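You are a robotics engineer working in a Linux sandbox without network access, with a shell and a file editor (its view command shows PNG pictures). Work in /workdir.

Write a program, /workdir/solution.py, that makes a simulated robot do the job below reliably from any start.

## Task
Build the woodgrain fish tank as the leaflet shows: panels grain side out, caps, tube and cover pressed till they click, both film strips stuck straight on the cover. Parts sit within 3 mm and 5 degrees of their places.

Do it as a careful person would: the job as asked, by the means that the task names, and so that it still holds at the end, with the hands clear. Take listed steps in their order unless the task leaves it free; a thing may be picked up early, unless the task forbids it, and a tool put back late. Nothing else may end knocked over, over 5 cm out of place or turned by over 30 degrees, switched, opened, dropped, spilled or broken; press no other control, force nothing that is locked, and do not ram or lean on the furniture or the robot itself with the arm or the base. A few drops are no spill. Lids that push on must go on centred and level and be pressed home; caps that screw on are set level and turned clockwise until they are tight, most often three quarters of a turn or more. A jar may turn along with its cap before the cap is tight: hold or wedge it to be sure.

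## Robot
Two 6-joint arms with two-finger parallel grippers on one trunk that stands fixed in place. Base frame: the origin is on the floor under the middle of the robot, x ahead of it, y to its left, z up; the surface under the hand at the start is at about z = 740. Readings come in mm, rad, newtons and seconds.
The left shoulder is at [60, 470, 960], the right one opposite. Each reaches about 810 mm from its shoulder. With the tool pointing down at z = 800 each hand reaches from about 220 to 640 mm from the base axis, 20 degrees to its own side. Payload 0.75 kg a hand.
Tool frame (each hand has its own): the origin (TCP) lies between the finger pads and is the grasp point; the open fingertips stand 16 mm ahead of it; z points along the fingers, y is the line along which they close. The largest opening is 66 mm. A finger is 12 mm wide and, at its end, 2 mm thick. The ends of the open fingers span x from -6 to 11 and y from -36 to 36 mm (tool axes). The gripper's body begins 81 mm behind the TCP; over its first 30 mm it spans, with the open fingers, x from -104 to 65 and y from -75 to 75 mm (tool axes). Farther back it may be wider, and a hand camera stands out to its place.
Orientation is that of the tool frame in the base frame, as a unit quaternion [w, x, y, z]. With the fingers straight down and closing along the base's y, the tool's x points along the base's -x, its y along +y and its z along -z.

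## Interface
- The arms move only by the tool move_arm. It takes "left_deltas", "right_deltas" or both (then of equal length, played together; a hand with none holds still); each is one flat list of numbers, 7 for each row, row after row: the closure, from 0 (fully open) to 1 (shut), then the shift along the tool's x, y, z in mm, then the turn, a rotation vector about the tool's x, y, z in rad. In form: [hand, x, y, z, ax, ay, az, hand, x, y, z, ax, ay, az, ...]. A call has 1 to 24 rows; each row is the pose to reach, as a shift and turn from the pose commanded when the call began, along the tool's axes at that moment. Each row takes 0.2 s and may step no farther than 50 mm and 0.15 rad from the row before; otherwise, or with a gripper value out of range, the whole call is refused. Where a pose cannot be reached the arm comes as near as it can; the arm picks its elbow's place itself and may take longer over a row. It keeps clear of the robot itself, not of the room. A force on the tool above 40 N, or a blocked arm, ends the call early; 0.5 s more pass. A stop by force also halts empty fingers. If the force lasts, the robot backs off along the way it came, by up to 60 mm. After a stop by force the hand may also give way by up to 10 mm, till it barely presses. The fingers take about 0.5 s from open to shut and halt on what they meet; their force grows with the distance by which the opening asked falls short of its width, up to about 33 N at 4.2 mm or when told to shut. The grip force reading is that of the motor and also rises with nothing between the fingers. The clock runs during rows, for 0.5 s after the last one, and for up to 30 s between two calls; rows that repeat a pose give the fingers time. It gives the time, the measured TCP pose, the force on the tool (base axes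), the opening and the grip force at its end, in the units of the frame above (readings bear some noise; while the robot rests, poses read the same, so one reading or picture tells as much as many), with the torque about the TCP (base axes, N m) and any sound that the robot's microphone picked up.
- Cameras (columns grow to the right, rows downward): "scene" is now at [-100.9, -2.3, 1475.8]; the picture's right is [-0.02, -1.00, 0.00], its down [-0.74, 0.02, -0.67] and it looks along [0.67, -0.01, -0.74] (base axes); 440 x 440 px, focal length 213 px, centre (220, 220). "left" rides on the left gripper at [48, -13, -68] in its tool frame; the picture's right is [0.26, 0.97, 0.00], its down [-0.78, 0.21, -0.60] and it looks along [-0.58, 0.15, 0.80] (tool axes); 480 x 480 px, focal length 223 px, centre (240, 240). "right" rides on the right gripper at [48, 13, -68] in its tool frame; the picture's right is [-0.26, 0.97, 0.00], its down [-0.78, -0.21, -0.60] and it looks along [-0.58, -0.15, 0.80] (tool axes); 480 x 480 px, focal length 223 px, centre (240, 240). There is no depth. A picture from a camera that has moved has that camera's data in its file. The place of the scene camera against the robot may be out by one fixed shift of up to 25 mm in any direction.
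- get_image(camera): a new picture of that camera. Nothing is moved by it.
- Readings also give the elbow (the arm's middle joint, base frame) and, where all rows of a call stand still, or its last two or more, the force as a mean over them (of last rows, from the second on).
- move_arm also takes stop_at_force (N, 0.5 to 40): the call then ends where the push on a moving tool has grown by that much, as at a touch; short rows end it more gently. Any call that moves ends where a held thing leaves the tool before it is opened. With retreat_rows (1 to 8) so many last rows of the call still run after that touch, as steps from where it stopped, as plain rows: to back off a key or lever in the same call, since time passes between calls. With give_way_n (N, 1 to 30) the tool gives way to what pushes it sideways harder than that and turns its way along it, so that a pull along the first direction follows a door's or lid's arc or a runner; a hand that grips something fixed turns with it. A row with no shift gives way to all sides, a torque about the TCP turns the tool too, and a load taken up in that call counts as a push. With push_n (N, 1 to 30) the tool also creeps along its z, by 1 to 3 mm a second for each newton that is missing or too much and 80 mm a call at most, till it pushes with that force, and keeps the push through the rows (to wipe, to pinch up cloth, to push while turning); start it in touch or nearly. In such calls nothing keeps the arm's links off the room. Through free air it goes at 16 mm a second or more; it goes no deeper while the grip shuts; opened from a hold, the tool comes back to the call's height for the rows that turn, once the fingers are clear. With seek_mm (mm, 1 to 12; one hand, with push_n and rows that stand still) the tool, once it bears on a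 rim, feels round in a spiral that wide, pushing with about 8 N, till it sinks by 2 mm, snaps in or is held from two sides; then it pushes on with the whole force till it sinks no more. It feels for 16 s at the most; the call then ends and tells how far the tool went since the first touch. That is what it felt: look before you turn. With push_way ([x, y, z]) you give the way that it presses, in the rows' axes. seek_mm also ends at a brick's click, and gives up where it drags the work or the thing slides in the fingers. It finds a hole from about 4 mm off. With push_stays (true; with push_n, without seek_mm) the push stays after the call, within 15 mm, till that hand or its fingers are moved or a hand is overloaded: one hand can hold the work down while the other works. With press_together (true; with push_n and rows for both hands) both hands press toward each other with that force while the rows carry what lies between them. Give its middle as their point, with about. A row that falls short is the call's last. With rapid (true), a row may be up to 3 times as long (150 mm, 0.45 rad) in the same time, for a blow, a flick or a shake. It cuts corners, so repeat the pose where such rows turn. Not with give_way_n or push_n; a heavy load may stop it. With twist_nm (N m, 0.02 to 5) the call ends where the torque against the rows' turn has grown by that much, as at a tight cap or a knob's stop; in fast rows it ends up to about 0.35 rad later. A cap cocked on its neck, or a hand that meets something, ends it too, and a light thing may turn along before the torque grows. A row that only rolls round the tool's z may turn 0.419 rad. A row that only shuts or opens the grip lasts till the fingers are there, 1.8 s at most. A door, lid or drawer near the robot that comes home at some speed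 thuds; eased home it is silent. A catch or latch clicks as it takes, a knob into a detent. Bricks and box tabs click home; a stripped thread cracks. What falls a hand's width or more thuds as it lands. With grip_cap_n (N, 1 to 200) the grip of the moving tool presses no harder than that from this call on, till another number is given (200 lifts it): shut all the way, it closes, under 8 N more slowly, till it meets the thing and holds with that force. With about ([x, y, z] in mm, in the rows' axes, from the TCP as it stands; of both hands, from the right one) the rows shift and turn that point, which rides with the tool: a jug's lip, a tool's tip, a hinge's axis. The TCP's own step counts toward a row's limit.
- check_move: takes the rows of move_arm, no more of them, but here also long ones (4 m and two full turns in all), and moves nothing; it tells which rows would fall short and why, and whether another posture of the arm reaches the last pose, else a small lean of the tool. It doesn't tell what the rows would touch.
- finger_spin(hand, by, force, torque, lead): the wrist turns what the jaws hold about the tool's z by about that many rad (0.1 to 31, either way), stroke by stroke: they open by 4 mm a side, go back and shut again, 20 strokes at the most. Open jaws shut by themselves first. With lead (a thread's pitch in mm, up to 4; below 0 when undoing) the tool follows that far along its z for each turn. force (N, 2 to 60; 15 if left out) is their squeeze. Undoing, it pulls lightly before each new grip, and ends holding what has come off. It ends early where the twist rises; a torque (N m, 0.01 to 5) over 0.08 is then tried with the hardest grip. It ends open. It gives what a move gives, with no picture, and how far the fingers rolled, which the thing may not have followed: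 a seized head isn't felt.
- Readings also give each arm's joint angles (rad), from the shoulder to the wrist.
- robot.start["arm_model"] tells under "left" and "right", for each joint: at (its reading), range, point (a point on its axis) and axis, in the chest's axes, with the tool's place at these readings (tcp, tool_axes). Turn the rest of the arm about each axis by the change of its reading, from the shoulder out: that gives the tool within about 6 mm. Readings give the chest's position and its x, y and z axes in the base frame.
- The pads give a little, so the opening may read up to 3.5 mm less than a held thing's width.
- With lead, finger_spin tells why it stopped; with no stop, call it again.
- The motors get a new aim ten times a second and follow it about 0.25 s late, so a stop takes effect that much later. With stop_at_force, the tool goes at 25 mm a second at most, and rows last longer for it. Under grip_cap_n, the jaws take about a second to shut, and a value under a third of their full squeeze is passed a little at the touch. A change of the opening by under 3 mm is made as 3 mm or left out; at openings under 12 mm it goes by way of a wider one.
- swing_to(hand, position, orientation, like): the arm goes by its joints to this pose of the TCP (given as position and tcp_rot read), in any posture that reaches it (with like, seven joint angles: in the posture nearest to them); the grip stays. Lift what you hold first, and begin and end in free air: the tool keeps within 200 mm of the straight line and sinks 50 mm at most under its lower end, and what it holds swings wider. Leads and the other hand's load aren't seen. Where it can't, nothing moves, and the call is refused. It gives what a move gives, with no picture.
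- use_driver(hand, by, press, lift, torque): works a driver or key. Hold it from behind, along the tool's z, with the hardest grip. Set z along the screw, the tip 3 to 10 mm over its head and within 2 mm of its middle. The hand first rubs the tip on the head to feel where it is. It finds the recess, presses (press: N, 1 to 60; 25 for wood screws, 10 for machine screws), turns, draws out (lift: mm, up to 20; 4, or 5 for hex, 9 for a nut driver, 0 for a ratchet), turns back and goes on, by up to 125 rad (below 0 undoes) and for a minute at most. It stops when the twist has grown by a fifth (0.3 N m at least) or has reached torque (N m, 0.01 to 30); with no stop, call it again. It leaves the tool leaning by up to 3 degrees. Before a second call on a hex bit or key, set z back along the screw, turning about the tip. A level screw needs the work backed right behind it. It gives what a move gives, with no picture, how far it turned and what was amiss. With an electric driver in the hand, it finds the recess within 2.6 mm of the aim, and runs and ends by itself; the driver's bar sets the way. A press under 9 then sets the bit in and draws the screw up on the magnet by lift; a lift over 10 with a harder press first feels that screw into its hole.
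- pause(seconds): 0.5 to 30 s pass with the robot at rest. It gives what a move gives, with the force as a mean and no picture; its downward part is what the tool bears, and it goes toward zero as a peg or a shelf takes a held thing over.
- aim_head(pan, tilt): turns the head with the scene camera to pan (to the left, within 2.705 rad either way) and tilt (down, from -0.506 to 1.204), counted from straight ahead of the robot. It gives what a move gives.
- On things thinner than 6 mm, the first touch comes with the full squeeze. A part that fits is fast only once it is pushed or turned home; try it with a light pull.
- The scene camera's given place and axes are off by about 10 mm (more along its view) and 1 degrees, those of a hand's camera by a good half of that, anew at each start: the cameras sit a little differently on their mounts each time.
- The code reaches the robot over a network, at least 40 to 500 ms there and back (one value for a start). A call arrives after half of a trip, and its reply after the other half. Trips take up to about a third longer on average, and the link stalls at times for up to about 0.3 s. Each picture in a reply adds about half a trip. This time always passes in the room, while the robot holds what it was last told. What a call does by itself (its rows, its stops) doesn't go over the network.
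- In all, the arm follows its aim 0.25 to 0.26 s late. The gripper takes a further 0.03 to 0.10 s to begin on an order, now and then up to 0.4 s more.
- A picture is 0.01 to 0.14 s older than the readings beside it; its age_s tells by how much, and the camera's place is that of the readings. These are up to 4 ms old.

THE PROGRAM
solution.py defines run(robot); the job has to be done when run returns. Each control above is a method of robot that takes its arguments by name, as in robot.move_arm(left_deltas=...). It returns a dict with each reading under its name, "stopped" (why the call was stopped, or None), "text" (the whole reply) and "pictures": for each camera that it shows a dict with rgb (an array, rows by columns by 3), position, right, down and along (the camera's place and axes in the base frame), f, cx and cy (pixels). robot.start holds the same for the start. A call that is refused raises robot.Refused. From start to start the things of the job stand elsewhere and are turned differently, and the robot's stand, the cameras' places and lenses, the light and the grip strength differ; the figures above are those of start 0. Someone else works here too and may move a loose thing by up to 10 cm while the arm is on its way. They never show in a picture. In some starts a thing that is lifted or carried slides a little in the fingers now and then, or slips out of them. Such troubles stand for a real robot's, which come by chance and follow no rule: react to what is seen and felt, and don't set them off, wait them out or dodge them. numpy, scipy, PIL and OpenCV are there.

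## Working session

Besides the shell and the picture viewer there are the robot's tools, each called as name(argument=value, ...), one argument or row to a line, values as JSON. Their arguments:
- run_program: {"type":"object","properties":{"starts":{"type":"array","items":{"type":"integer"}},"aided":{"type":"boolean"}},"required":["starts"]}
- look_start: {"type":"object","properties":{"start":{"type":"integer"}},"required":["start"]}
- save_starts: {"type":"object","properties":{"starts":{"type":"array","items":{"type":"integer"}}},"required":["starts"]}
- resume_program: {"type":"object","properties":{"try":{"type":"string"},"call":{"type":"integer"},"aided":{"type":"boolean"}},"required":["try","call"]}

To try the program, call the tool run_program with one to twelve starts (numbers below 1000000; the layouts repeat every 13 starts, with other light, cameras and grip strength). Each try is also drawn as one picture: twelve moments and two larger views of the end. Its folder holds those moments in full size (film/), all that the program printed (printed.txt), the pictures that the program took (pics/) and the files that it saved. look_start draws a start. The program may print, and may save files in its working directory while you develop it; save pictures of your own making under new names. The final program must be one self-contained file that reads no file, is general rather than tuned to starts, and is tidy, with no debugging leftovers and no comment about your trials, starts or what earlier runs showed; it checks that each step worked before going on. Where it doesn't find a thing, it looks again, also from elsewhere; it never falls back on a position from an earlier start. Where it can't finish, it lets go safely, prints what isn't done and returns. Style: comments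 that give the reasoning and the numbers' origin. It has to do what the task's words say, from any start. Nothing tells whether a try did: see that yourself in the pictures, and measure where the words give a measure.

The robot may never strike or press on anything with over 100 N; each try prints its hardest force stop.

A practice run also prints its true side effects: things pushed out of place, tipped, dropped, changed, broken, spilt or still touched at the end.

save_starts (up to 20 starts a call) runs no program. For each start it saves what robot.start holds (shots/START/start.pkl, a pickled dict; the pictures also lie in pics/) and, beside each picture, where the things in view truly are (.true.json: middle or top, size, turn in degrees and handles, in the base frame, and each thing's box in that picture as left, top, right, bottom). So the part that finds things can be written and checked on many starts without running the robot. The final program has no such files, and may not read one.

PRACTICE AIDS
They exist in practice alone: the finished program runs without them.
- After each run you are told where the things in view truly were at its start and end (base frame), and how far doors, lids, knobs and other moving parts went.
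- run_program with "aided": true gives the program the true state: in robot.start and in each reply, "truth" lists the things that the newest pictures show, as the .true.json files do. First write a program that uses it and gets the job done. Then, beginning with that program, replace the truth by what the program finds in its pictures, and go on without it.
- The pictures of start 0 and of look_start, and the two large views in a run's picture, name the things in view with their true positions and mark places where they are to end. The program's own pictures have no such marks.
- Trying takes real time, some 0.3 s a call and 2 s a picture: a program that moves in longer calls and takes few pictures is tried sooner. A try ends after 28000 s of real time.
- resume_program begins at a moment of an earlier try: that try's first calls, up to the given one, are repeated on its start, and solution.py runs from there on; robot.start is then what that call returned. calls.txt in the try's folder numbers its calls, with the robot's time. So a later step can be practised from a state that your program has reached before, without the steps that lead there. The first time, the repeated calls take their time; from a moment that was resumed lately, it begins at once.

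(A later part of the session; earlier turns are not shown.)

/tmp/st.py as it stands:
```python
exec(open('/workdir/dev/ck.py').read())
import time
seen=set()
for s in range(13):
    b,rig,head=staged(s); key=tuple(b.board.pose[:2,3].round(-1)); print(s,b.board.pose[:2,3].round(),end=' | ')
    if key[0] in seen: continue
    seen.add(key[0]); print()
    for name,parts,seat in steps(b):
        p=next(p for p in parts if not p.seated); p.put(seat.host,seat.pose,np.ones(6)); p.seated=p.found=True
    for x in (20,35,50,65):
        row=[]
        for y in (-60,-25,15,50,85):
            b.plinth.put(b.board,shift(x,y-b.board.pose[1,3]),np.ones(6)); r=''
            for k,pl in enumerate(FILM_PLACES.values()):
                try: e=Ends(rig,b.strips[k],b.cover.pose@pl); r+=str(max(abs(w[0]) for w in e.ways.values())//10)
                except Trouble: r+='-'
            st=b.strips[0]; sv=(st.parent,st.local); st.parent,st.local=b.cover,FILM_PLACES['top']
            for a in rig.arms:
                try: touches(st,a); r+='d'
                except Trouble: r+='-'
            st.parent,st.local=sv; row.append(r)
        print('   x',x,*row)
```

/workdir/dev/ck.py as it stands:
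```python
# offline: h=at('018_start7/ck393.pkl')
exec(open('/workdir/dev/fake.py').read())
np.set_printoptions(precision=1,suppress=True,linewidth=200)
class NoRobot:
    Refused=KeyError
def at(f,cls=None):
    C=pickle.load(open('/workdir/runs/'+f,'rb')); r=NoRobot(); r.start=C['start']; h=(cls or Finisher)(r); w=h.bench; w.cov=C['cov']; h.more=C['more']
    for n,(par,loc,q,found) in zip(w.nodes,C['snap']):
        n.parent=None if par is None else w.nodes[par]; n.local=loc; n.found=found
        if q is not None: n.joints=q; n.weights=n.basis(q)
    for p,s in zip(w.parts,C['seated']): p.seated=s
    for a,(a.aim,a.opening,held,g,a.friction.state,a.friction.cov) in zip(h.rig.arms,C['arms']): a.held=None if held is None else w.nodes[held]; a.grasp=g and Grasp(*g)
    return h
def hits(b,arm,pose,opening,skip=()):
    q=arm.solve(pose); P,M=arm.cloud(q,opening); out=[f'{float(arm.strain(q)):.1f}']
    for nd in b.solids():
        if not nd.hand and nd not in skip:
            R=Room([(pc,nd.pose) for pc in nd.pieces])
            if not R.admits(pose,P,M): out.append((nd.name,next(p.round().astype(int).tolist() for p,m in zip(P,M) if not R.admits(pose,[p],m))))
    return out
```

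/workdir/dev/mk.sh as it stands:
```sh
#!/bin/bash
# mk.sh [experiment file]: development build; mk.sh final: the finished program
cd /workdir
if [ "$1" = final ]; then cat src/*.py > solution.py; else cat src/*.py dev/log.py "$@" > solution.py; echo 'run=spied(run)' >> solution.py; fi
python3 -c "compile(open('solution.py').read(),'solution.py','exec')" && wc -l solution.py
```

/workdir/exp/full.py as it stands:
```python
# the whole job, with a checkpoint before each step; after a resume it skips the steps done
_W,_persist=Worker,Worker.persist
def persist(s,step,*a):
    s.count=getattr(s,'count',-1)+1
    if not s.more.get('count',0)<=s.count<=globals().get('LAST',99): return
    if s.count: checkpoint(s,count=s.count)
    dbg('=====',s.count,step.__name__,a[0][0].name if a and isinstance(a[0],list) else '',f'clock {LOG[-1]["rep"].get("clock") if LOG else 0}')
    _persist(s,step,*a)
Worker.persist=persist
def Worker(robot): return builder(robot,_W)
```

```bash
cd /workdir && dev/mk.sh exp/drop.py exp/full.py && rm -f runs/037*/log.pkl.bak && cat dev/st.py | cut -c1-250
```

```text
2703 solution.py
# st.py prefix: per run, the heights seen in each insertion (with pushes between), troubles and losses
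import sys,glob,re
for f in sorted(glob.glob(f'/workdir/runs/{sys.argv[1]}*/dbg.txt'),key=lambda f:int(re.search(r'start(\d+)',f)[1])):
    out=[]; name=''; H=[]; n=0
    def flush():
        global H
        hs=[h for h in H if h!='p']
        if len(hs)>(1 if name in('cap','tube','cover') else 3): out.append(f'{name}@{n}:'+re.sub('(,p)+','p',','.join(H[:24])))
        H=[]
    for l in open(f):
        w=l.split()
        if len(w)<2 or l[0]!='[': continue
        if w[1] in('insert','SEATED','TROUBLE'): flush(); n=w[0][1:-1]
        if w[1]=='plan_route': name=w[2]
        elif w[1]=='height': H.append(str(round(float(w[2]))))
        elif w[1]=='push': H.append('p')
        elif w[1]=='TROUBLE':
            t='!'+' '.join(w[2:])[:34]
            if not out or not out[-1].startswith(t): out.append(t+'@'+n)
        elif w[1]=='>>' and 'heard: snap' not in l: out.append('>>'+' '.join(w[2:])[:90].replace('stopped in row','').replace('the force on the tool passed its limit','force')[:60]+'@'+w[0][1:-1])
        elif w[1]=='see_strip' and (w[2]=='False'): out.append('nostrip@'+w[0][1:-1])
        elif 'LOST' in l: out.append('lost '+','.join(re.findall(r'(\w+)\(LOST',l))+'@'+w[0][1:-1])
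    print(re.search(r'start(\d+)',f)[1],'|',' | '.join(out))
```

run_program(
  starts=[119,122,123,124,138,139,140,141,142,143],
  aided=true,
)

```text
start 119: the program ran to its end; ended at 1007 s after 339 calls; force stops 0; side effects: aq right on the floor; picture: runs/040_start119/film.png
truly, at the start (base frame, mm): fish tank plinth middle [500.0, 50.0, 777.0], turned -90.0 degrees; long woodgrain panel middle [394.0, 330.0, 777.0], turned -90.0 degrees; long woodgrain panel middle [432.0, 330.0, 777.0], turned -90.0 degrees; short woodgrain panel middle [318.0, 330.0, 777.0], turned -90.0 degrees; short woodgrain panel middle [356.0, 330.0, 777.0], turned -90.0 degrees; small clear tank middle [537.0, 320.0, 809.0], turned -90.0 degrees; small tank hood middle [540.0, -250.0, 764.0], turned -90.0 degrees; small woodgrain film strip middle [310.0, 50.0, 772.0], turned -90.0 degrees; small woodgrain film strip middle [365.0, 50.0, 772.0], turned -90.0 degrees; corner cap middle [366.0, 191.0, 758.0], turned 52.0 degrees; corner cap middle [359.0, -83.0, 758.0], turned 98.0 degrees; corner cap middle [415.0, -102.0, 758.0], turned -90.0 degrees; corner cap middle [364.0, -127.0, 758.0], turned 159.0 degrees; lamp tube middle [335.0, -250.0, 768.0], turned -90.0 degrees; light cover middle [417.0, -250.0, 764.0], turned -90.0 degrees; waxed film block middle [338.0, 50.0, 761.0], turned -90.0 degrees
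truly, at the end (base frame, mm): fish tank plinth middle [475.0, 37.0, 777.0], turned -91.0 degrees; long woodgrain panel middle [542.0, 36.0, 777.0], turned 89.0 degrees; long woodgrain panel middle [408.0, 37.0, 777.0], turned -91.0 degrees; short woodgrain panel middle [474.0, -70.0, 777.0], turned -1.0 degrees; small clear tank middle [537.0, 320.0, 809.0], turned -90.0 degrees; small tank hood middle [540.0, -250.0, 764.0], turned -90.0 degrees; small woodgrain film strip middle [310.0, 50.0, 772.0], turned -90.0 degrees; small woodgrain film strip middle [365.0, 50.0, 772.0], turned -90.0 degrees; corner cap middle [415.0, -102.0, 758.0], turned -90.0 degrees; corner cap middle [364.0, -127.0, 758.0], turned 159.0 degrees; lamp tube middle [335.0, -250.0, 768.0], turned -90.0 degrees; light cover middle [417.0, -250.0, 764.0], turned -90.0 degrees; wooden panel stand middle [376.0, 330.0, 758.0], turned -90.0 degrees; wooden tube rest middle [335.0, -250.0, 761.0], turned -90.0 degrees; folded teal t-shirt middle [479.0, -719.0, 769.0], turned -89.0 degrees; folded teal t-shirt middle [496.0, -714.0, 749.0], turned -91.0 degrees
Gave up: a part isn't in sight. Not done: the left panel, the back left cap, the back right cap, the front left cap, the front right cap, making room for the film, the tank, the hood, the tube, the cover, laying the film strip on the top, pressing the film strip on the top, laying the film strip on the slope, pressing the film strip on the slope.
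calls 339 pics 125 real 1725 in calls 664

start 122: the program ran to its end; ended at 260 s after 104 calls; force stops 0; side effects: none; picture: runs/040_start122/film.png
truly, at the start (base frame, mm): fish tank plinth middle [483.0, 122.0, 777.0], turned -84.0 degrees; long woodgrain panel middle [394.0, 380.0, 777.0], turned -90.0 degrees; long woodgrain panel middle [432.0, 380.0, 777.0], turned -90.0 degrees; short woodgrain panel middle [318.0, 380.0, 777.0], turned -90.0 degrees; short woodgrain panel middle [356.0, 380.0, 777.0], turned -90.0 degrees; small clear tank middle [537.0, 370.0, 809.0], turned -90.0 degrees; small tank hood middle [599.0, -252.0, 764.0], turned 179.0 degrees; small woodgrain film strip middle [310.0, 100.0, 772.0], turned -90.0 degrees; small woodgrain film strip middle [365.0, 100.0, 772.0], turned -90.0 degrees; corner cap middle [323.0, -89.0, 758.0], turned 101.0 degrees; corner cap middle [588.0, -48.0, 758.0], turned 33.0 degrees; corner cap middle [605.0, -101.0, 758.0], turned -17.0 degrees; corner cap middle [633.0, -131.0, 748.0], turned -104.0 degrees; lamp tube middle [335.0, -200.0, 768.0], turned -90.0 degrees; light cover middle [417.0, -200.0, 764.0], turned -90.0 degrees; waxed film block middle [338.0, 100.0, 761.0], turned -90.0 degrees
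truly, at the end (base frame, mm): fish tank plinth middle [478.0, 91.0, 777.0], turned -90.0 degrees; long woodgrain panel middle [392.0, 373.0, 777.0], turned -90.0 degrees; long woodgrain panel middle [545.0, 91.0, 777.0], turned 90.0 degrees; short woodgrain panel middle [317.0, 380.0, 777.0], turned -90.0 degrees; short woodgrain panel middle [355.0, 380.0, 777.0], turned -90.0 degrees; small clear tank middle [537.0, 370.0, 809.0], turned -90.0 degrees; small tank hood middle [599.0, -252.0, 764.0], turned 179.0 degrees; small woodgrain film strip middle [310.0, 100.0, 772.0], turned -90.0 degrees; small woodgrain film strip middle [365.0, 100.0, 772.0], turned -90.0 degrees; corner cap middle [588.0, -48.0, 758.0], turned 33.0 degrees; corner cap middle [605.0, -101.0, 758.0], turned -17.0 degrees; corner cap middle [633.0, -131.0, 748.0], turned -104.0 degrees; lamp tube middle [335.0, -200.0, 768.0], turned -90.0 degrees; light cover middle [417.0, -200.0, 764.0], turned -90.0 degrees; wooden panel stand middle [376.0, 380.0, 758.0], turned -90.0 degrees; wooden tube rest middle [335.0, -200.0, 761.0], turned -90.0 degrees
Gave up: no hand can take it there. Not done: the front panel, the right panel, the left panel, the back left cap, the back right cap, the front left cap, the front right cap, making room for the film, the tank, the hood, the tube, the cover, laying the film strip on the top, pressing the film strip on the top, laying the film strip on the slope, pressing the film strip on the slope.
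calls 104 pics 35 real 1524 in calls 184

start 123: the program ran to its end; ended at 403 s after 175 calls; force stops 0; side effects: none; picture: runs/040_start123/film.png
truly, at the start (base frame, mm): fish tank plinth middle [545.0, 19.0, 777.0], turned -85.0 degrees; long woodgrain panel middle [444.0, 280.0, 777.0], turned -90.0 degrees; long woodgrain panel middle [482.0, 280.0, 777.0], turned -90.0 degrees; short woodgrain panel middle [368.0, 280.0, 777.0], turned -90.0 degrees; short woodgrain panel middle [406.0, 280.0, 777.0], turned -90.0 degrees; small clear tank middle [587.0, 270.0, 809.0], turned -90.0 degrees; small tank hood middle [627.0, -358.0, 764.0], turned 102.0 degrees; small woodgrain film strip middle [360.0, 0.0, 772.0], turned -90.0 degrees; small woodgrain film strip middle [415.0, 0.0, 772.0], turned -90.0 degrees; corner cap middle [327.0, -169.0, 758.0], turned -146.0 degrees; corner cap middle [559.0, -188.0, 758.0], turned -172.0 degrees; corner cap middle [492.0, -154.0, 758.0], turned 127.0 degrees; corner cap middle [618.0, -175.0, 758.0], turned -91.0 degrees; lamp tube middle [385.0, -300.0, 768.0], turned -90.0 degrees; light cover middle [467.0, -300.0, 764.0], turned -90.0 degrees; waxed film block middle [388.0, 0.0, 761.0], turned -90.0 degrees
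truly, at the end (base frame, mm): fish tank plinth middle [521.0, -21.0, 777.0], turned -93.0 degrees; long woodgrain panel middle [588.0, -25.0, 777.0], turned 87.0 degrees; long woodgrain panel middle [454.0, -17.0, 777.0], turned -93.0 degrees; short woodgrain panel middle [515.0, -127.0, 777.0], turned -3.0 degrees; short woodgrain panel middle [446.0, 184.0, 751.0], turned -179.0 degrees; small clear tank middle [587.0, 270.0, 809.0], turned -90.0 degrees; small tank hood middle [627.0, -358.0, 764.0], turned 102.0 degrees; small woodgrain film strip middle [360.0, 0.0, 772.0], turned -90.0 degrees; small woodgrain film strip middle [415.0, 0.0, 772.0], turned -90.0 degrees; corner cap middle [327.0, -169.0, 758.0], turned -146.0 degrees; corner cap middle [559.0, -188.0, 758.0], turned -172.0 degrees; corner cap middle [618.0, -175.0, 758.0], turned -91.0 degrees; lamp tube middle [385.0, -300.0, 768.0], turned -90.0 degrees; light cover middle [467.0, -300.0, 764.0], turned -90.0 degrees; wooden tube rest middle [385.0, -300.0, 761.0], turned -90.0 degrees; wooden panel stand middle [425.0, 280.0, 758.0], turned -89.0 degrees
Gave up: no hand can take it there. Not done: the left panel, the back left cap, the back right cap, the front left cap, the front right cap, making room for the film, the tank, the hood, the tube, the cover, laying the film strip on the top, pressing the film strip on the top, laying the film strip on the slope, pressing the film strip on the slope.
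calls 175 pics 52 real 1904 in calls 323

start 124: the program ran to its end; ended at 274 s after 98 calls; force stops 0; side effects: none; picture: runs/040_start124/film.png
truly, at the start (base frame, mm): fish tank plinth middle [531.0, 50.0, 777.0], turned -94.0 degrees; long woodgrain panel middle [394.0, 330.0, 777.0], turned -90.0 degrees; long woodgrain panel middle [432.0, 330.0, 777.0], turned -90.0 degrees; short woodgrain panel middle [318.0, 330.0, 777.0], turned -90.0 degrees; short woodgrain panel middle [356.0, 330.0, 777.0], turned -90.0 degrees; small clear tank middle [537.0, 320.0, 809.0], turned -90.0 degrees; small tank hood middle [572.0, -307.0, 764.0], turned -83.0 degrees; small woodgrain film strip middle [310.0, 50.0, 772.0], turned -90.0 degrees; small woodgrain film strip middle [365.0, 50.0, 772.0], turned -90.0 degrees; corner cap middle [276.0, -162.0, 758.0], turned -51.0 degrees; corner cap middle [478.0, -156.0, 758.0], turned 42.0 degrees; corner cap middle [544.0, -163.0, 758.0], turned 115.0 degrees; corner cap middle [501.0, -98.0, 758.0], turned -176.0 degrees; lamp tube middle [335.0, -250.0, 768.0], turned -90.0 degrees; light cover middle [417.0, -250.0, 764.0], turned -90.0 degrees; wooden tube rest middle [335.0, -250.0, 761.0], turned -90.0 degrees
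truly, at the end (base frame, mm): fish tank plinth middle [481.0, 40.0, 777.0], turned -87.0 degrees; long woodgrain panel middle [390.0, 307.0, 769.0], turned -89.0 degrees; long woodgrain panel middle [434.0, 330.0, 777.0], turned -90.0 degrees; short woodgrain panel middle [320.0, 330.0, 777.0], turned -90.0 degrees; short woodgrain panel middle [358.0, 330.0, 777.0], turned -90.0 degrees; small clear tank middle [537.0, 320.0, 809.0], turned -90.0 degrees; small tank hood middle [572.0, -307.0, 764.0], turned -83.0 degrees; small woodgrain film strip middle [310.0, 50.0, 772.0], turned -90.0 degrees; small woodgrain film strip middle [365.0, 50.0, 772.0], turned -90.0 degrees; corner cap middle [276.0, -162.0, 758.0], turned -51.0 degrees; corner cap middle [478.0, -156.0, 758.0], turned 42.0 degrees; corner cap middle [544.0, -163.0, 758.0], turned 115.0 degrees; corner cap middle [501.0, -98.0, 758.0], turned -176.0 degrees; lamp tube middle [335.0, -250.0, 768.0], turned -90.0 degrees; light cover middle [417.0, -250.0, 764.0], turned -90.0 degrees; wooden panel stand middle [377.0, 330.0, 758.0], turned -90.0 degrees
Gave up: no hand can take it there. Not done: the back panel, the front panel, the right panel, the left panel, the back left cap, the back right cap, the front left cap, the front right cap, making room for the film, the tank, the hood, the tube, the cover, laying the film strip on the top, pressing the film strip on the top, laying the film strip on the slope, pressing the film strip on the slope.
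calls 98 pics 35 real 1709 in calls 166

start 138: the program ran to its end; ended at 1051 s after 426 calls; force stops 0; side effects: none; picture: runs/040_start138/film.png
truly, at the start (base frame, mm): fish tank plinth middle [565.0, 31.0, 777.0], turned 88.0 degrees; long woodgrain panel middle [444.0, 330.0, 777.0], turned -90.0 degrees; long woodgrain panel middle [482.0, 330.0, 777.0], turned -90.0 degrees; short woodgrain panel middle [368.0, 330.0, 777.0], turned -90.0 degrees; short woodgrain panel middle [406.0, 330.0, 777.0], turned -90.0 degrees; small clear tank middle [587.0, 320.0, 809.0], turned -90.0 degrees; small tank hood middle [612.0, -297.0, 764.0], turned -96.0 degrees; small woodgrain film strip middle [360.0, 50.0, 772.0], turned -90.0 degrees; small woodgrain film strip middle [415.0, 50.0, 772.0], turned -90.0 degrees; corner cap middle [373.0, -40.0, 758.0], turned -10.0 degrees; corner cap middle [415.0, -102.0, 758.0], turned -90.0 degrees; corner cap middle [615.0, -139.0, 758.0], turned 172.0 degrees; corner cap middle [576.0, -116.0, 758.0], turned 153.0 degrees; lamp tube middle [385.0, -250.0, 768.0], turned -90.0 degrees; light cover middle [467.0, -250.0, 764.0], turned -90.0 degrees; waxed film block middle [388.0, 50.0, 761.0], turned -90.0 degrees
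truly, at the end (base frame, mm): fish tank plinth middle [502.0, 92.0, 790.0], turned 103.0 degrees; long woodgrain panel middle [567.0, 106.0, 778.0], turned 103.0 degrees; long woodgrain panel middle [439.0, 77.0, 802.0], turned -77.0 degrees; short woodgrain panel middle [526.0, -12.0, 790.0], turned 12.0 degrees; small clear tank middle [510.0, 95.0, 829.0], turned 103.0 degrees; small tank hood middle [612.0, -297.0, 764.0], turned -96.0 degrees; small woodgrain film strip middle [360.0, 50.0, 772.0], turned -90.0 degrees; small woodgrain film strip middle [415.0, 50.0, 772.0], turned -90.0 degrees; corner cap middle [596.0, 3.0, 808.0], turned -83.0 degrees; corner cap middle [466.0, -26.0, 832.0], turned -126.0 degrees; lamp tube middle [385.0, -250.0, 768.0], turned -90.0 degrees; light cover middle [467.0, -250.0, 764.0], turned -90.0 degrees; wooden panel stand middle [427.0, 330.0, 758.0], turned -90.0 degrees; wooden tube rest middle [385.0, -250.0, 761.0], turned -90.0 degrees; folded teal t-shirt middle [529.0, -719.0, 769.0], turned -89.0 degrees
Gave up: no hand can take it there. Not done: the hood, the tube, the cover, laying the film strip on the top, pressing the film strip on the top, laying the film strip on the slope, pressing the film strip on the slope.
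calls 426 pics 124 real 1494 in calls 879

start 139: the program ran to its end; ended at 1228 s after 621 calls; force stops 0; side effects: none; picture: runs/040_start139/film.png
truly, at the start (base frame, mm): fish tank plinth middle [483.0, 58.0, 777.0], turned 87.0 degrees; long woodgrain panel middle [395.0, 324.0, 777.0], turned -90.0 degrees; long woodgrain panel middle [433.0, 324.0, 777.0], turned -90.0 degrees; short woodgrain panel middle [319.0, 324.0, 777.0], turned -90.0 degrees; short woodgrain panel middle [357.0, 324.0, 777.0], turned -90.0 degrees; small clear tank middle [538.0, 313.0, 809.0], turned -90.0 degrees; small tank hood middle [538.0, -257.0, 764.0], turned -90.0 degrees; small woodgrain film strip middle [309.0, 44.0, 772.0], turned -90.0 degrees; small woodgrain film strip middle [364.0, 44.0, 772.0], turned -90.0 degrees; corner cap middle [287.0, -153.0, 758.0], turned 79.0 degrees; corner cap middle [385.0, -129.0, 758.0], turned 89.0 degrees; corner cap middle [566.0, -88.0, 758.0], turned 179.0 degrees; corner cap middle [439.0, -131.0, 758.0], turned 167.0 degrees; lamp tube middle [333.0, -256.0, 768.0], turned -90.0 degrees; light cover middle [415.0, -256.0, 764.0], turned -90.0 degrees; waxed film block middle [337.0, 44.0, 761.0], turned -90.0 degrees
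truly, at the end (base frame, mm): fish tank plinth middle [470.0, 40.0, 777.0], turned 88.0 degrees; long woodgrain panel middle [536.0, 38.0, 777.0], turned 88.0 degrees; long woodgrain panel middle [404.0, 43.0, 777.0], turned -92.0 degrees; short woodgrain panel middle [474.0, 147.0, 777.0], turned 178.0 degrees; small clear tank middle [470.0, 40.0, 817.0], turned -93.0 degrees; small tank hood middle [471.0, 39.0, 887.0], turned -93.0 degrees; small woodgrain film strip middle [512.0, 37.0, 912.0], turned -93.0 degrees; small woodgrain film strip middle [484.0, 37.0, 901.0], turned -93.0 degrees; corner cap middle [407.0, 150.0, 807.0], turned -119.0 degrees; light cover middle [501.0, 38.0, 896.0], turned -93.0 degrees; wooden panel stand middle [379.0, 324.0, 758.0], turned -90.0 degrees; wooden tube rest middle [333.0, -256.0, 761.0], turned -91.0 degrees; folded teal t-shirt middle [479.0, -719.0, 769.0], turned -89.0 degrees; folded teal t-shirt middle [496.0, -714.0, 749.0], turned -91.0 degrees
The fish tank is built.
calls 621 pics 160 real 1505 in calls 1186

start 140: the program ran to its end; ended at 481 s after 193 calls; force stops 0; side effects: none; picture: runs/040_start140/film.png
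truly, at the start (base frame, mm): fish tank plinth middle [500.0, 50.0, 777.0], turned -90.0 degrees; long woodgrain panel middle [394.0, 330.0, 777.0], turned -90.0 degrees; long woodgrain panel middle [432.0, 330.0, 777.0], turned -90.0 degrees; short woodgrain panel middle [318.0, 330.0, 777.0], turned -90.0 degrees; short woodgrain panel middle [356.0, 330.0, 777.0], turned -90.0 degrees; small clear tank middle [537.0, 320.0, 809.0], turned -90.0 degrees; small tank hood middle [590.0, -252.0, 764.0], turned -5.0 degrees; small woodgrain film strip middle [310.0, 50.0, 772.0], turned -90.0 degrees; small woodgrain film strip middle [365.0, 50.0, 772.0], turned -90.0 degrees; corner cap middle [286.0, -157.0, 758.0], turned 114.0 degrees; corner cap middle [426.0, -113.0, 758.0], turned -43.0 degrees; corner cap middle [525.0, -123.0, 758.0], turned 102.0 degrees; corner cap middle [471.0, -126.0, 758.0], turned 11.0 degrees; lamp tube middle [335.0, -250.0, 768.0], turned -90.0 degrees; light cover middle [417.0, -250.0, 764.0], turned -90.0 degrees; waxed film block middle [338.0, 50.0, 761.0], turned -90.0 degrees
truly, at the end (base frame, mm): fish tank plinth middle [476.0, 40.0, 777.0], turned -91.0 degrees; long woodgrain panel middle [543.0, 39.0, 777.0], turned 89.0 degrees; long woodgrain panel middle [409.0, 41.0, 777.0], turned -91.0 degrees; short woodgrain panel middle [475.0, -67.0, 777.0], turned -1.0 degrees; short woodgrain panel middle [414.0, 185.0, 751.0], turned -169.0 degrees; small clear tank middle [537.0, 320.0, 809.0], turned -90.0 degrees; small tank hood middle [590.0, -252.0, 764.0], turned -5.0 degrees; small woodgrain film strip middle [310.0, 50.0, 772.0], turned -90.0 degrees; small woodgrain film strip middle [365.0, 50.0,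 772.0], turned -90.0 degrees; corner cap middle [286.0, -157.0, 758.0], turned 114.0 degrees; corner cap middle [426.0, -113.0, 758.0], turned -43.0 degrees; corner cap middle [525.0, -123.0, 758.0], turned 102.0 degrees; corner cap middle [471.0, -126.0, 758.0], turned 11.0 degrees; lamp tube middle [335.0, -250.0, 768.0], turned -90.0 degrees; light cover middle [417.0, -250.0, 764.0], turned -90.0 degrees; wooden panel stand middle [376.0, 330.0, 758.0], turned -90.0 degrees
Gave up: no hand can take it there. Not done: the left panel, the back left cap, the back right cap, the front left cap, the front right cap, making room for the film, the tank, the hood, the tube, the cover, laying the film strip on the top, pressing the film strip on the top, laying the film strip on the slope, pressing the film strip on the slope.
calls 193 pics 55 real 1887 in calls 360

start 141: the program ran to its end; ended at 394 s after 139 calls; force stops 0; side effects: none; picture: runs/040_start141/film.png
truly, at the start (base frame, mm): fish tank plinth middle [500.0, 50.0, 777.0], turned -90.0 degrees; long woodgrain panel middle [394.0, 330.0, 777.0], turned -90.0 degrees; long woodgrain panel middle [432.0, 330.0, 777.0], turned -90.0 degrees; short woodgrain panel middle [318.0, 330.0, 777.0], turned -90.0 degrees; short woodgrain panel middle [356.0, 330.0, 777.0], turned -90.0 degrees; small clear tank middle [537.0, 320.0, 809.0], turned -90.0 degrees; small tank hood middle [641.0, -266.0, 763.0], turned 5.0 degrees; small woodgrain film strip middle [310.0, 50.0, 772.0], turned -90.0 degrees; small woodgrain film strip middle [365.0, 50.0, 772.0], turned -90.0 degrees; corner cap middle [356.0, -74.0, 758.0], turned -114.0 degrees; corner cap middle [422.0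, -114.0, 758.0], turned -76.0 degrees; corner cap middle [596.0, -125.0, 758.0], turned 163.0 degrees; lamp tube middle [335.0, -250.0, 768.0], turned -90.0 degrees; light cover middle [451.0, -264.0, 764.0], turned 101.0 degrees; wooden panel stand middle [377.0, 330.0, 758.0], turned -90.0 degrees; waxed film block middle [338.0, 50.0, 761.0], turned -90.0 degrees
truly, at the end (base frame, mm): fish tank plinth middle [484.0, 41.0, 777.0], turned -88.0 degrees; long woodgrain panel middle [513.0, 294.0, 817.0], turned -101.0 degrees; long woodgrain panel middle [550.0, 43.0, 777.0], turned 92.0 degrees; short woodgrain panel middle [321.0, 331.0, 777.0], turned -91.0 degrees; short woodgrain panel middle [359.0, 330.0, 777.0], turned -91.0 degrees; small clear tank middle [537.0, 320.0, 809.0], turned -90.0 degrees; small tank hood middle [641.0, -266.0, 763.0], turned 5.0 degrees; small woodgrain film strip middle [310.0, 50.0, 772.0], turned -90.0 degrees; small woodgrain film strip middle [365.0, 50.0, 772.0], turned -90.0 degrees; corner cap middle [356.0, -74.0, 758.0], turned -114.0 degrees; corner cap middle [513.0, -93.0, 758.0], turned -157.0 degrees; corner cap middle [422.0, -114.0, 758.0], turned -76.0 degrees; corner cap middle [596.0, -125.0, 758.0], turned 163.0 degrees; lamp tube middle [335.0, -250.0, 768.0], turned -90.0 degrees; light cover middle [451.0, -264.0, 764.0], turned 101.0 degrees; wooden panel stand middle [376.0, 330.0, 758.0], turned -91.0 degrees
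Gave up: no hand can take it there. Not done: the front panel, the right panel, the left panel, the back left cap, the back right cap, the front left cap, the front right cap, making room for the film, the tank, the hood, the tube, the cover, laying the film strip on the top, pressing the film strip on the top, laying the film strip on the slope, pressing the film strip on the slope.
calls 139 pics 47 real 1009 in calls 286

start 142: the program ran to its end; ended at 1825 s after 875 calls; force stops 0; side effects: none; picture: runs/040_start142/film.png
truly, at the start (base frame, mm): fish tank plinth middle [550.0, 0.0, 777.0], turned -90.0 degrees; long woodgrain panel middle [444.0, 280.0, 777.0], turned -90.0 degrees; long woodgrain panel middle [482.0, 280.0, 777.0], turned -90.0 degrees; short woodgrain panel middle [368.0, 280.0, 777.0], turned -90.0 degrees; short woodgrain panel middle [406.0, 280.0, 777.0], turned -90.0 degrees; small clear tank middle [587.0, 270.0, 809.0], turned -90.0 degrees; small tank hood middle [669.0, -363.0, 764.0], turned -58.0 degrees; small woodgrain film strip middle [360.0, 0.0, 772.0], turned -90.0 degrees; small woodgrain film strip middle [415.0, 0.0, 772.0], turned -90.0 degrees; corner cap middle [329.0, -261.0, 758.0], turned 141.0 degrees; corner cap middle [397.0, -194.0, 758.0], turned -180.0 degrees; corner cap middle [393.0, -143.0, 758.0], turned -158.0 degrees; corner cap middle [631.0, -152.0, 758.0], turned -153.0 degrees; lamp tube middle [385.0, -300.0, 768.0], turned -90.0 degrees; light cover middle [467.0, -300.0, 764.0], turned -90.0 degrees; wooden tube rest middle [385.0, -300.0, 761.0], turned -90.0 degrees
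truly, at the end (base frame, mm): fish tank plinth middle [531.0, -32.0, 777.0], turned -93.0 degrees; long woodgrain panel middle [597.0, -36.0, 777.0], turned 87.0 degrees; long woodgrain panel middle [464.0, -28.0, 777.0], turned -93.0 degrees; short woodgrain panel middle [526.0, -138.0, 777.0], turned -3.0 degrees; short woodgrain panel middle [536.0, 74.0, 777.0], turned 177.0 degrees; small clear tank middle [530.0, -33.0, 817.0], turned -93.0 degrees; small tank hood middle [529.0, -34.0, 887.0], turned -93.0 degrees; small woodgrain film strip middle [360.0, 0.0, 772.0], turned -90.0 degrees; small woodgrain film strip middle [415.0, 0.0, 772.0], turned -90.0 degrees; corner cap middle [469.0, 79.0, 807.0], turned 90.0 degrees; corner cap middle [604.0, 72.0, 807.0], turned -119.0 degrees; corner cap middle [458.0, -136.0, 807.0], turned -124.0 degrees; lamp tube middle [369.0, -150.0, 757.0], turned 120.0 degrees; light cover middle [466.0, -300.0, 764.0], turned -89.0 degrees; wooden tube rest middle [386.0, -300.0, 761.0], turned -91.0 degrees; wooden panel stand middle [425.0, 280.0, 758.0], turned -90.0 degrees
Gave up: the tube has turned in the fingers. Not done: the tube, the cover, laying the film strip on the top, pressing the film strip on the top, laying the film strip on the slope, pressing the film strip on the slope.
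calls 875 pics 245 real 2343 in calls 1655

start 143: the program ran to its end; ended at 295 s after 122 calls; force stops 0; side effects: none; picture: runs/040_start143/film.png
truly, at the start (base frame, mm): fish tank plinth middle [509.0, 30.0, 777.0], turned -90.0 degrees; long woodgrain panel middle [394.0, 280.0, 777.0], turned -90.0 degrees; long woodgrain panel middle [432.0, 280.0, 777.0], turned -90.0 degrees; short woodgrain panel middle [318.0, 280.0, 777.0], turned -90.0 degrees; short woodgrain panel middle [356.0, 280.0, 777.0], turned -90.0 degrees; small clear tank middle [537.0, 270.0, 809.0], turned -90.0 degrees; small tank hood middle [530.0, -344.0, 764.0], turned 92.0 degrees; small woodgrain film strip middle [310.0, 0.0, 772.0], turned -90.0 degrees; small woodgrain film strip middle [365.0, 0.0, 772.0], turned -90.0 degrees; corner cap middle [318.0, 111.0, 758.0], turned -24.0 degrees; corner cap middle [344.0, -188.0, 758.0], turned -176.0 degrees; corner cap middle [697.0, -268.0, 749.0], turned 96.0 degrees; corner cap middle [374.0, -146.0, 758.0], turned 137.0 degrees; lamp tube middle [335.0, -300.0, 768.0], turned -90.0 degrees; light cover middle [401.0, -342.0, 764.0], turned 88.0 degrees; waxed film block middle [338.0, 0.0, 761.0], turned -90.0 degrees
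truly, at the end (base frame, mm): fish tank plinth middle [475.0, -12.0, 777.0], turned -90.0 degrees; long woodgrain panel middle [542.0, -12.0, 777.0], turned 90.0 degrees; long woodgrain panel middle [448.0, 165.0, 765.0], turned -95.0 degrees; short woodgrain panel middle [317.0, 280.0, 777.0], turned -90.0 degrees; short woodgrain panel middle [355.0, 280.0, 777.0], turned -90.0 degrees; small clear tank middle [537.0, 270.0, 809.0], turned -90.0 degrees; small tank hood middle [530.0, -344.0, 764.0], turned 92.0 degrees; small woodgrain film strip middle [310.0, 0.0, 772.0], turned -90.0 degrees; small woodgrain film strip middle [365.0, 0.0, 772.0], turned -90.0 degrees; corner cap middle [318.0, 111.0, 758.0], turned -24.0 degrees; corner cap middle [344.0, -188.0, 758.0], turned -176.0 degrees; corner cap middle [697.0, -268.0, 749.0], turned 96.0 degrees; corner cap middle [374.0, -146.0, 758.0], turned 137.0 degrees; lamp tube middle [335.0, -300.0, 768.0], turned -90.0 degrees; light cover middle [401.0, -342.0, 764.0], turned 88.0 degrees; wooden tube rest middle [335.0, -300.0, 761.0], turned -90.0 degrees
Gave up: no hand can take it there. Not done: the front panel, the right panel, the left panel, the back left cap, the back right cap, the front left cap, the front right cap, making room for the film, the tank, the hood, the tube, the cover, laying the film strip on the top, pressing the film strip on the top, laying the film strip on the slope, pressing the film strip on the slope.
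calls 122 pics 39 real 497 in calls 205
```

```bash
cd /workdir && python dev/st.py 040 | cut -c1-420; for s in 119 122 123 124 140 141 143; do echo == $s; grep -a -A400 DROP runs/040_start$s/dbg.txt | grep -av "look\|height\|push" | sed -E 's/ +/ /g' | head -9 | cut -c1-200; done
```

```text
119 | >>None | heard: thud@160 | !stopped on the way@160 | !a part isn't in sight@194
122 | >> 7 (left hand): the held thing left the tool; the commanded @51 | !stopped on the way@51 | lost panel@80 | !no hand can take it there@104
123 | !stopped on the way@159 | !no hand can take it there@175
124 | !stopped on the way@54 | !no hand can take it there@87
138 | !stopped on the way@49 | cap@205:7p,2,2p | cap@240:3p,2p | cap@273:9p,2,2p | !the cap needed a closer look@307 | cap@316:7p,2,2p | !stopped on the way@352 | lost plinth,panel,panel,panel,panel,cap,cap,cap,cap@375 | >> 4 (left hand): the arm was blocked; the commanded pose is n@376 | !stopped on the way@376 | >> 5 (left hand): the arm was blocked; the commanded pose is n@377 | !stopped on the way@377 | !no hand 
139 | !stopped on the way@75 | hood@365:2p,2,2p,2p | !stopped on the way@430 | cover@451:1p,1,1p
140 | >>None | heard: thud@136 | !stopped on the way@137 | !no hand can take it there@191
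141 | !stopped on the way@51 | !no hand can take it there@137
142 | !stopped on the way@49 | lost strip@200 | lost cap@206 | cap@214:7p,2,2p | cap@275:8p,2,2p | cap@309:8p,2,2p | !stopped on the way@383 | hood@407:2p,1,1p,2p | !stopped on the way@444 | tube@466:13p,14 | !the tube has turned in the fingers@489 | tube@509:18,18,18 | !the tube won't go home@531 | tube@550:16p,4p | >> 3 (right hand): the held thing left the tool; the commanded@594 | !the tube won't click@596 | tube
143 | >>None | heard: thud@77 | !stopped on the way@78 | !missed the long panel@102 | lost panel@106 | !the long panel has been moved@106 | !no room round the long panel@121 | !no hand can take it there@122
== 119
[160] DROP short panel [408.4 258.1 920.7]
[160] TROUBLE stopped on the way
[163] search
[176] find short panel False [-30. 205. 152. -11. -7. -37.] 50s
[194] find short panel False [-30. 205. 152. -11. -7. -37.] 90s
[194] TROUBLE a part isn't in sight
[194] search
[205] find short panel False [-30. 205. 152. -11. -7. -37.] 56s
[223] find short panel False [-30. 205. 152. -11. -7. -37.] 99s
== 122
== 123
[159] DROP short panel [446.6 221.2 929.4]
[159] TROUBLE stopped on the way
[162] search
[175] find short panel True [-49. 204. 1. 66. -66. 71.] 6s
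[175] best_station [ 26.4 -21.4 -3.2] -> None 291s
[175] TROUBLE no hand can take it there
[175] best_station [ 26.4 -21.4 -3.2] -> None 294s
[175] TROUBLE no hand can take it there
[175] best_station [ 26.4 -21.4 -3.2] -> None 275s
== 124
[54] DROP long panel [477.7 264.1 927. ]
[54] TROUBLE stopped on the way
[57] search
[69] find long panel False [ 34. 210. 160. -9. -7. -38.] 47s
[87] find long panel False [ 34. 210. 160. -9. -7. -38.] 53s
[87] plan_route long panel 
[87] plan_route long panel 2s
[87] best_station [36.5 -9.6 2.6] -> [36.5 -9.6 2.6] 50s
[87] shift_plinth [36.5 -9.6 2.6] 
== 140
[137] DROP short panel [421.3 127.9 925.3]
[137] TROUBLE stopped on the way
[140] search
[152] find short panel True [-27. 116. 2. -61. -74. -61.] 2s
[152] plan_route short panel 
[152] plan_route short panel left 0.5 at [ 0. -24. 31.] dir [ 0. 0.7 -0.7] to [380. 80. 950.] + right 1.1 at [ 0. 29. 37.] dir [ 0. -0.4 -0.9] to [474. -66. 758.] 7s
[152] pick short panel left
[159] clasp True width 3.0 off [ 0.8 0. -0.6 0. 0.2 0. ] 
[161] plan_route short panel 
== 141
[51] DROP long panel [503.3 225.9 932.3]
[51] TROUBLE stopped on the way
[54] search
[66] find long panel False [ 59. 173. 165. -13. -2. -57.] 43s
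[84] find long panel False [ 59. 173. 165. -13. -2. -57.] 68s
[84] plan_route long panel 
[84] plan_route long panel left 4.9 at [ 0. -94. 37.] dir [ 0. 0.8 -0.6] to [380. -80. 950.] + right 5.5 at [ 0. 61. 38.] dir [ 0. -0.6 -0.8] to [548. 42. 756.] 9s
[84] pick long panel left
[90] clasp True width 3.0 off [ 0. 0. 0.7 0. -0.1 0. ] 
== 143
[78] DROP long panel [435.4 85. 896.7]
[78] TROUBLE stopped on the way
[81] search
[93] find long panel True [ 9. 161. 6. -5. -42. -3.] 19s
[93] plan_route long panel left 1.7 at [ 0. -19. 36.] dir [ 0. -0.1 -1. ] to [401. -11. 758.] 
[93] pick long panel left
[101] clasp False width 15.8 off [-16.3 147.3 32.2 103.5 93.4 27.9] 4s
[102] TROUBLE missed the long panel
[103] plan_route long panel left 2.9 at [ 0. -4. 36.] dir [ 0. -0.1 -1. ] to [401. -11. 759.] 
```

```bash
cd /workdir && cat src/55_plan.py
```

```text
# ----------------------------------------------------------------------------
# Planning: clear ways, good viewpoints, and which hand takes a part how.
# ----------------------------------------------------------------------------

class Room:
    """All that stands in a hand's way, as (piece, pose) pairs. A plan once made is checked
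    with less `care`, so that a millimetre's correction doesn't overthrow it."""

    def __init__(self, placed, care=1.0):
        self.care = care
        corners = [apply(T, piece.points) for piece, T in placed]
        self.low, self.high = np.array([c.min(0) for c in corners]), np.array([c.max(0) for c in corners])
        self.planes = [np.c_[piece.normals, piece.offsets] @ inv(T) for piece, T in placed]

    def admits(self, pose, points, margins):
        points = apply(pose, points)
        margins = np.broadcast_to(margins, len(points))
        low, high = points - margins[:, None], points + margins[:, None]
        for k in np.flatnonzero(((self.low < high.max(0)) & (self.high > low.min(0))).all(1)):
            near = ((self.low[k] < high) & (self.high[k] > low)).all(1)
            if ((points[near] @ self.planes[k][:, :3].T + self.planes[k][:, 3]).max(1) < margins[near]).any():
                return False
        return True

    def admits_arm(self, arm, angles, opening, extra=0.0):
        points, margins = arm.cloud(angles, opening)
        return np.isfinite(arm.strain(angles)) and self.admits(arm.pose_at(angles), points, self.care * margins + extra)

    def crowds(self, arm, angles, opening):
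        """Whether the hand has less than 2.5 times the room that it needs."""
        points, margins = arm.cloud(angles, opening)
        return not self.admits(arm.pose_at(angles), points, margins + 1.5 * np.minimum(margins, 6))


def standing(bench, without=None):
    """The pieces of all that no hand carries."""
    return [(piece, pose) for body in bench.solids() if not body.hand and not body.rides_on(without)
            for pose in [body.pose] for piece in body.pieces]


def carried(bench, arm):
    return [(piece, body.pose) for body in bench.solids() if body.hand is arm.tool for piece in body.pieces]


def clear_path(arm, goal, room, spare):
    """The shortest of a few paths up, over and down, by the joints, that keeps clear; else a detour.

    The margin grows to `spare` with the distance from the ends, as the arm cuts corners on its way."""
    def lifts(q):
        tucked = np.where([0, 1, 1, 0, 0, 0], PARK, q)
        straight = [arm.eased(arm.solve(shift(-z / 5, 0, z) @ arm.pose_at(q))) for z in (25, 80, 140) if arm.held]
        return [q, *straight, q - [0, 0.1, 0, 0, 0, 0], q - [0, 0.25, 0, 0, 0, 0], (q + tucked) / 2, tucked]

    def length(corners):
        """A load is also kept low, as it would tumble if it slipped out high up."""
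        top = max(arm.pose_at(q)[2, 3] for q in corners) if arm.held else 0
        return np.linalg.norm(np.diff(corners, axis=0) * [1, 1, 0.6, 0.3, 0.3, 0.2], axis=1).sum() + top / 150

    def passes(q, margin):
        points, margins = arm.cloud(q, arm.width)
        pose = arm.pose_at(q)
        return room.admits(pose, points, margins + margin) and (
            not arm.held or room.admits(pose @ arm.held.local, arm.held.skin, margin))

    def detours(q):
        options = q + arm.tool.world.random.normal(size=(40, 6)) * 0.25 - [0.1, 0.1, 0, 0, 0, 0]
        return itertools.islice((q for q in options if np.isfinite(arm.strain(q)) and passes(q, spare)), 12)

    def candidates():
        yield from sorted(([start, a, b, goal] for a in lifts(start) for b in lifts(goal)), key=length)
        yield from ([start, a, lifts(a)[-1], lifts(goal)[-1], goal] for a in detours(start))
        yield from ([start, lifts(start)[-1], lifts(b)[-1], b, goal] for b in detours(goal))

    start = arm.tool.angles
    for corners in candidates():
        fine = np.vstack([np.linspace(a, b, 8) for a, b in zip(corners, corners[1:])])
        places = np.r_[0, np.cumsum(strides(arm.side, fine))]
        ticks = np.linspace(0, places[-1], int(places[-1] / 15) + 2)[1:]
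        path = resample(fine, places, ticks)
        margins = np.minimum(0.2 * np.minimum(ticks, places[-1] - ticks), spare)
        if all(passes(path[i], margins[i]) for i in np.argsort(-margins)[:-1]):
            return list(path)
    return None


def uncertainty(part, other, cov):
    """How unsure the part's place on another thing is, in mm, in the worst direction at its ends."""
    ends = apply(part.pose, [part.skin.min(0), part.skin.max(0)])
    gain = part.gain() - other.gain()
    G = np.vstack([gain[:3] + np.cross(gain[3:].T, end).T for end in ends])
    return np.sqrt(np.linalg.eigvalsh(G @ cov @ G.T)[-1] / 2)


def viewpoints(arm, room, focus, farthest):
    """Joint angles, drawn at random, at which the arm's camera has a point in view."""
    count = 4000
    draw = functools.partial(arm.tool.world.random.uniform, size=count)
    poses = np.tile(np.eye(4), (count, 1, 1))
    poses[:, :3, :3] = Rotation.from_euler("ZYX", np.c_[draw(-3.2, 3.2), draw(2.2, 3.6), draw(-0.7, 0.7)]).as_matrix()
    # The fingers leave the upper half of the picture free.
    spots = unit(np.c_[draw(-0.3, 0.3), draw(-0.6, 0), np.ones(count)]) * draw(130, farthest)[:, None]
    poses[:, :3, 3] = focus - np.einsum("nij,nj->ni", poses[:, :3, :3], apply(arm.camera.local, spots))
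    options = arm.solve(poses)
    return (q for q in options[arm.strain(options) < 1] if room.admits_arm(arm, q, OPEN, 25))


def best_viewpoint(arm, options, part, other, lens):
    """The joint angles at which the arm's camera tells most about where the part is on the other thing."""
    bench = part.world

    def doubt_left(angles):
        saved, joints, width = bench.save(), arm.tool.joints, arm.width
        arm.stand(arm.reading_for(angles), OPEN)
        # The picture has to show both, not lean on what is thought to be known of either.
        for body in (part, bench.plinth):
            body.doubt([3, 3, 2, 0.5, 0.5, 1])
        marks = bench.marks(lens, [body for body in bench.bodies() if body is part or body.rides_on(bench.plinth)])
        H = marks.slopes()[marks.sure] / 1.2
        left = uncertainty(part, other, np.linalg.solve(np.eye(len(bench.cov)) + bench.cov @ (H.T @ H), bench.cov))
        arm.stand(joints, width)
        bench.restore(saved)
        return left

    return min(options, key=doubt_left)


def way_out(arm, part, pose, grasp, room):
    """Shifts that take the hand, with or without the part, from a grasp into free air:
    straight up or, for a small part under something, out from under it first."""
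    tool = pose @ grasp.pose
    if not (part.stands or room.admits_arm(arm, arm.solve(tool), grasp.width)):
        return None  # open fingers may straddle a peg that they meet once they are shut on a panel
    back = -30 * unit(tool[:3, 2] * [1, 1, 0]) + 2 * EZ
    for shifts in [[part.rise * EZ]] + [[back, back + part.rise * EZ]] * int(part.small):
        steps = [shift(*s) for a, b in zip([2 * EZ * bool(part.hand)] + shifts, shifts) for s in np.linspace(a, b, 4)]
        if (all(room.admits_arm(arm, arm.solve(step @ tool), grasp.opening + 2 * room.care) for step in steps)
                and not (part.small and not all(room.admits(step @ pose, part.middle[None], 7) for step in steps[1:]))):
            return shifts
    return None


class Holds:
    """The ways to hold a part at some poses, with their costs. Reach is worked out for all
    at once; whether there is room for the hand, only for those that come into question."""

    def __init__(self, part, hands, poses, room):
        self.part, self.hands, self.poses, self.room, self.extras = part, hands, poses, room, {}
        self.strains = np.tile([grasp.penalty / 2 for _, grasp in hands], (len(poses), 1))
        for arm in {arm for arm, _ in hands}:
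            own = [k for k, hand in enumerate(hands) if hand[0] is arm]
            tools = np.array(poses)[:, None] @ np.array([hands[k][1].pose for k in own])
            self.strains[:, own] += np.maximum(*(arm.strain(arm.solve(shift(z=z) @ tools)) for z in (0, part.rise)))
        self.costs = self.strains.copy()

    def confirm(self, i, k):
        """Looks into the room round a hold. Tells whether its cost stands."""
        (arm, grasp), pose, part = self.hands[k], self.poses[i], self.part
        key = arm, (pose @ grasp.pose).round(2).tobytes()
        if key not in self.extras:
            opening = grasp.opening if part.stands else grasp.width
            crowded = not part.small and self.room.crowds(arm, arm.solve(pose @ grasp.pose), opening)
            self.extras[key] = 1.5 * crowded if way_out(arm, part, pose, grasp, self.room) else np.inf
        cost, self.costs[i, k] = self.costs[i, k], self.strains[i, k] + self.extras[key]
        return cost == self.costs[i, k]


# One hand's carrying of a part to a pose.
Leg = collections.namedtuple("Leg", "cost arm grasp start goal")


def legs(starts, goals):
    """The possible legs between two sets of holds, the cheapest first."""
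    unused = np.zeros(len(starts.hands))
    while True:
        costs = starts.costs.min(0) + goals.costs.min(0) + unused
        k = costs.argmin()
        i, j = starts.costs[:, k].argmin(), goals.costs[:, k].argmin()
        if np.isinf(costs[k]):
            return
        if starts.confirm(i, k) and goals.confirm(j, k):
            unused[k] = np.inf
            yield Leg(costs[k], *starts.hands[k], starts.poses[i], goals.poses[j])


def free_spots(part, room):
    """Places on the board, with room round them, where a part can be set down to be gripped anew."""
    for x, y in itertools.product(range(-120, 121, 40), range(-360, 361, 40)):
        spot = part.world.board.pose @ shift(x, y, -part.skin[:, 2].min())
        if not part.small:
            poses = [spot @ pose for pose in turned(np.eye(4), 0, 360, 30)]
            yield from ([pose] for pose in poses if room.admits(pose @ shift(z=9), part.skin, 8))
        elif abs(y) < 210 and room.admits(spot, [[0, 0, 23]], 22):
            if part.hand or part.pose[2, 2] < 0.5:
                yield from ([spot @ rest] for rest in part.rests[1:])
            yield [spot @ pose for pose in turned(np.eye(4), 0, 360, 15)]


def meeting_spots():
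    """Poses in the air between the arms at which one hand may pass a part to the other."""
    for y, yaw, roll in itertools.product((-80, 80), range(0, 360, 30), (0, -45, 45)):
        yield [shift(380, y, 950) @ turn(2, yaw * DEG) @ turn(1, roll * DEG)]


def hands_pass(first, second, rise):
    """Whether the taking hand can come in beside the giving one, and that one then draw back."""
    def angles(leg, back):
        return leg.arm.solve(first.goal @ leg.grasp.pose @ shift(z=-back))

    return np.isfinite(first.arm.strain(angles(first, rise))) and all(
        Room(first.arm.pieces(angles(first, a), first.grasp.opening)).admits_arm(second.arm, angles(second, b), 40, 20)
        for a, b in ((0, 0), (0, rise), (rise, 0)))


def plan_route(part, goals, arms, regrip):
    """The best single leg from where the part is to one of the goals; with `regrip`, the best two."""
    room = Room(standing(part.world, part), 0.3 if part.hand else 1)
    any_hand = [(arm, grasp) for arm in arms for grasp in part.grasps]
    first_hand = [(arm, arm.grasp._replace(pose=inv(part.local))) for arm in arms if arm.held is part] or any_hand
    here = Holds(part, first_hand, [part.pose], room)
    if part.hand:
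        here.costs[:], here.confirm = 0, lambda i, k: True
    if not regrip:
        return list(itertools.islice(legs(here, Holds(part, first_hand, goals, room)), 1))

    there, routes, tries = Holds(part, any_hand, goals, room), [], 1 if part.stands else 6
    for spot in free_spots(part, room) if part.stands else meeting_spots():
        seconds = list(itertools.islice(legs(Holds(part, any_hand, spot[:1], room), there), tries))
        firsts = itertools.islice(legs(here, Holds(part, first_hand, spot, room)), tries) if seconds else []
        routes += [[a, b] for a in firsts for b in seconds
                   if part.stands or (a.arm is not b.arm and hands_pass(a, b, part.rise))]
    return min(routes, key=lambda route: route[0].cost + route[1].cost, default=None)
```

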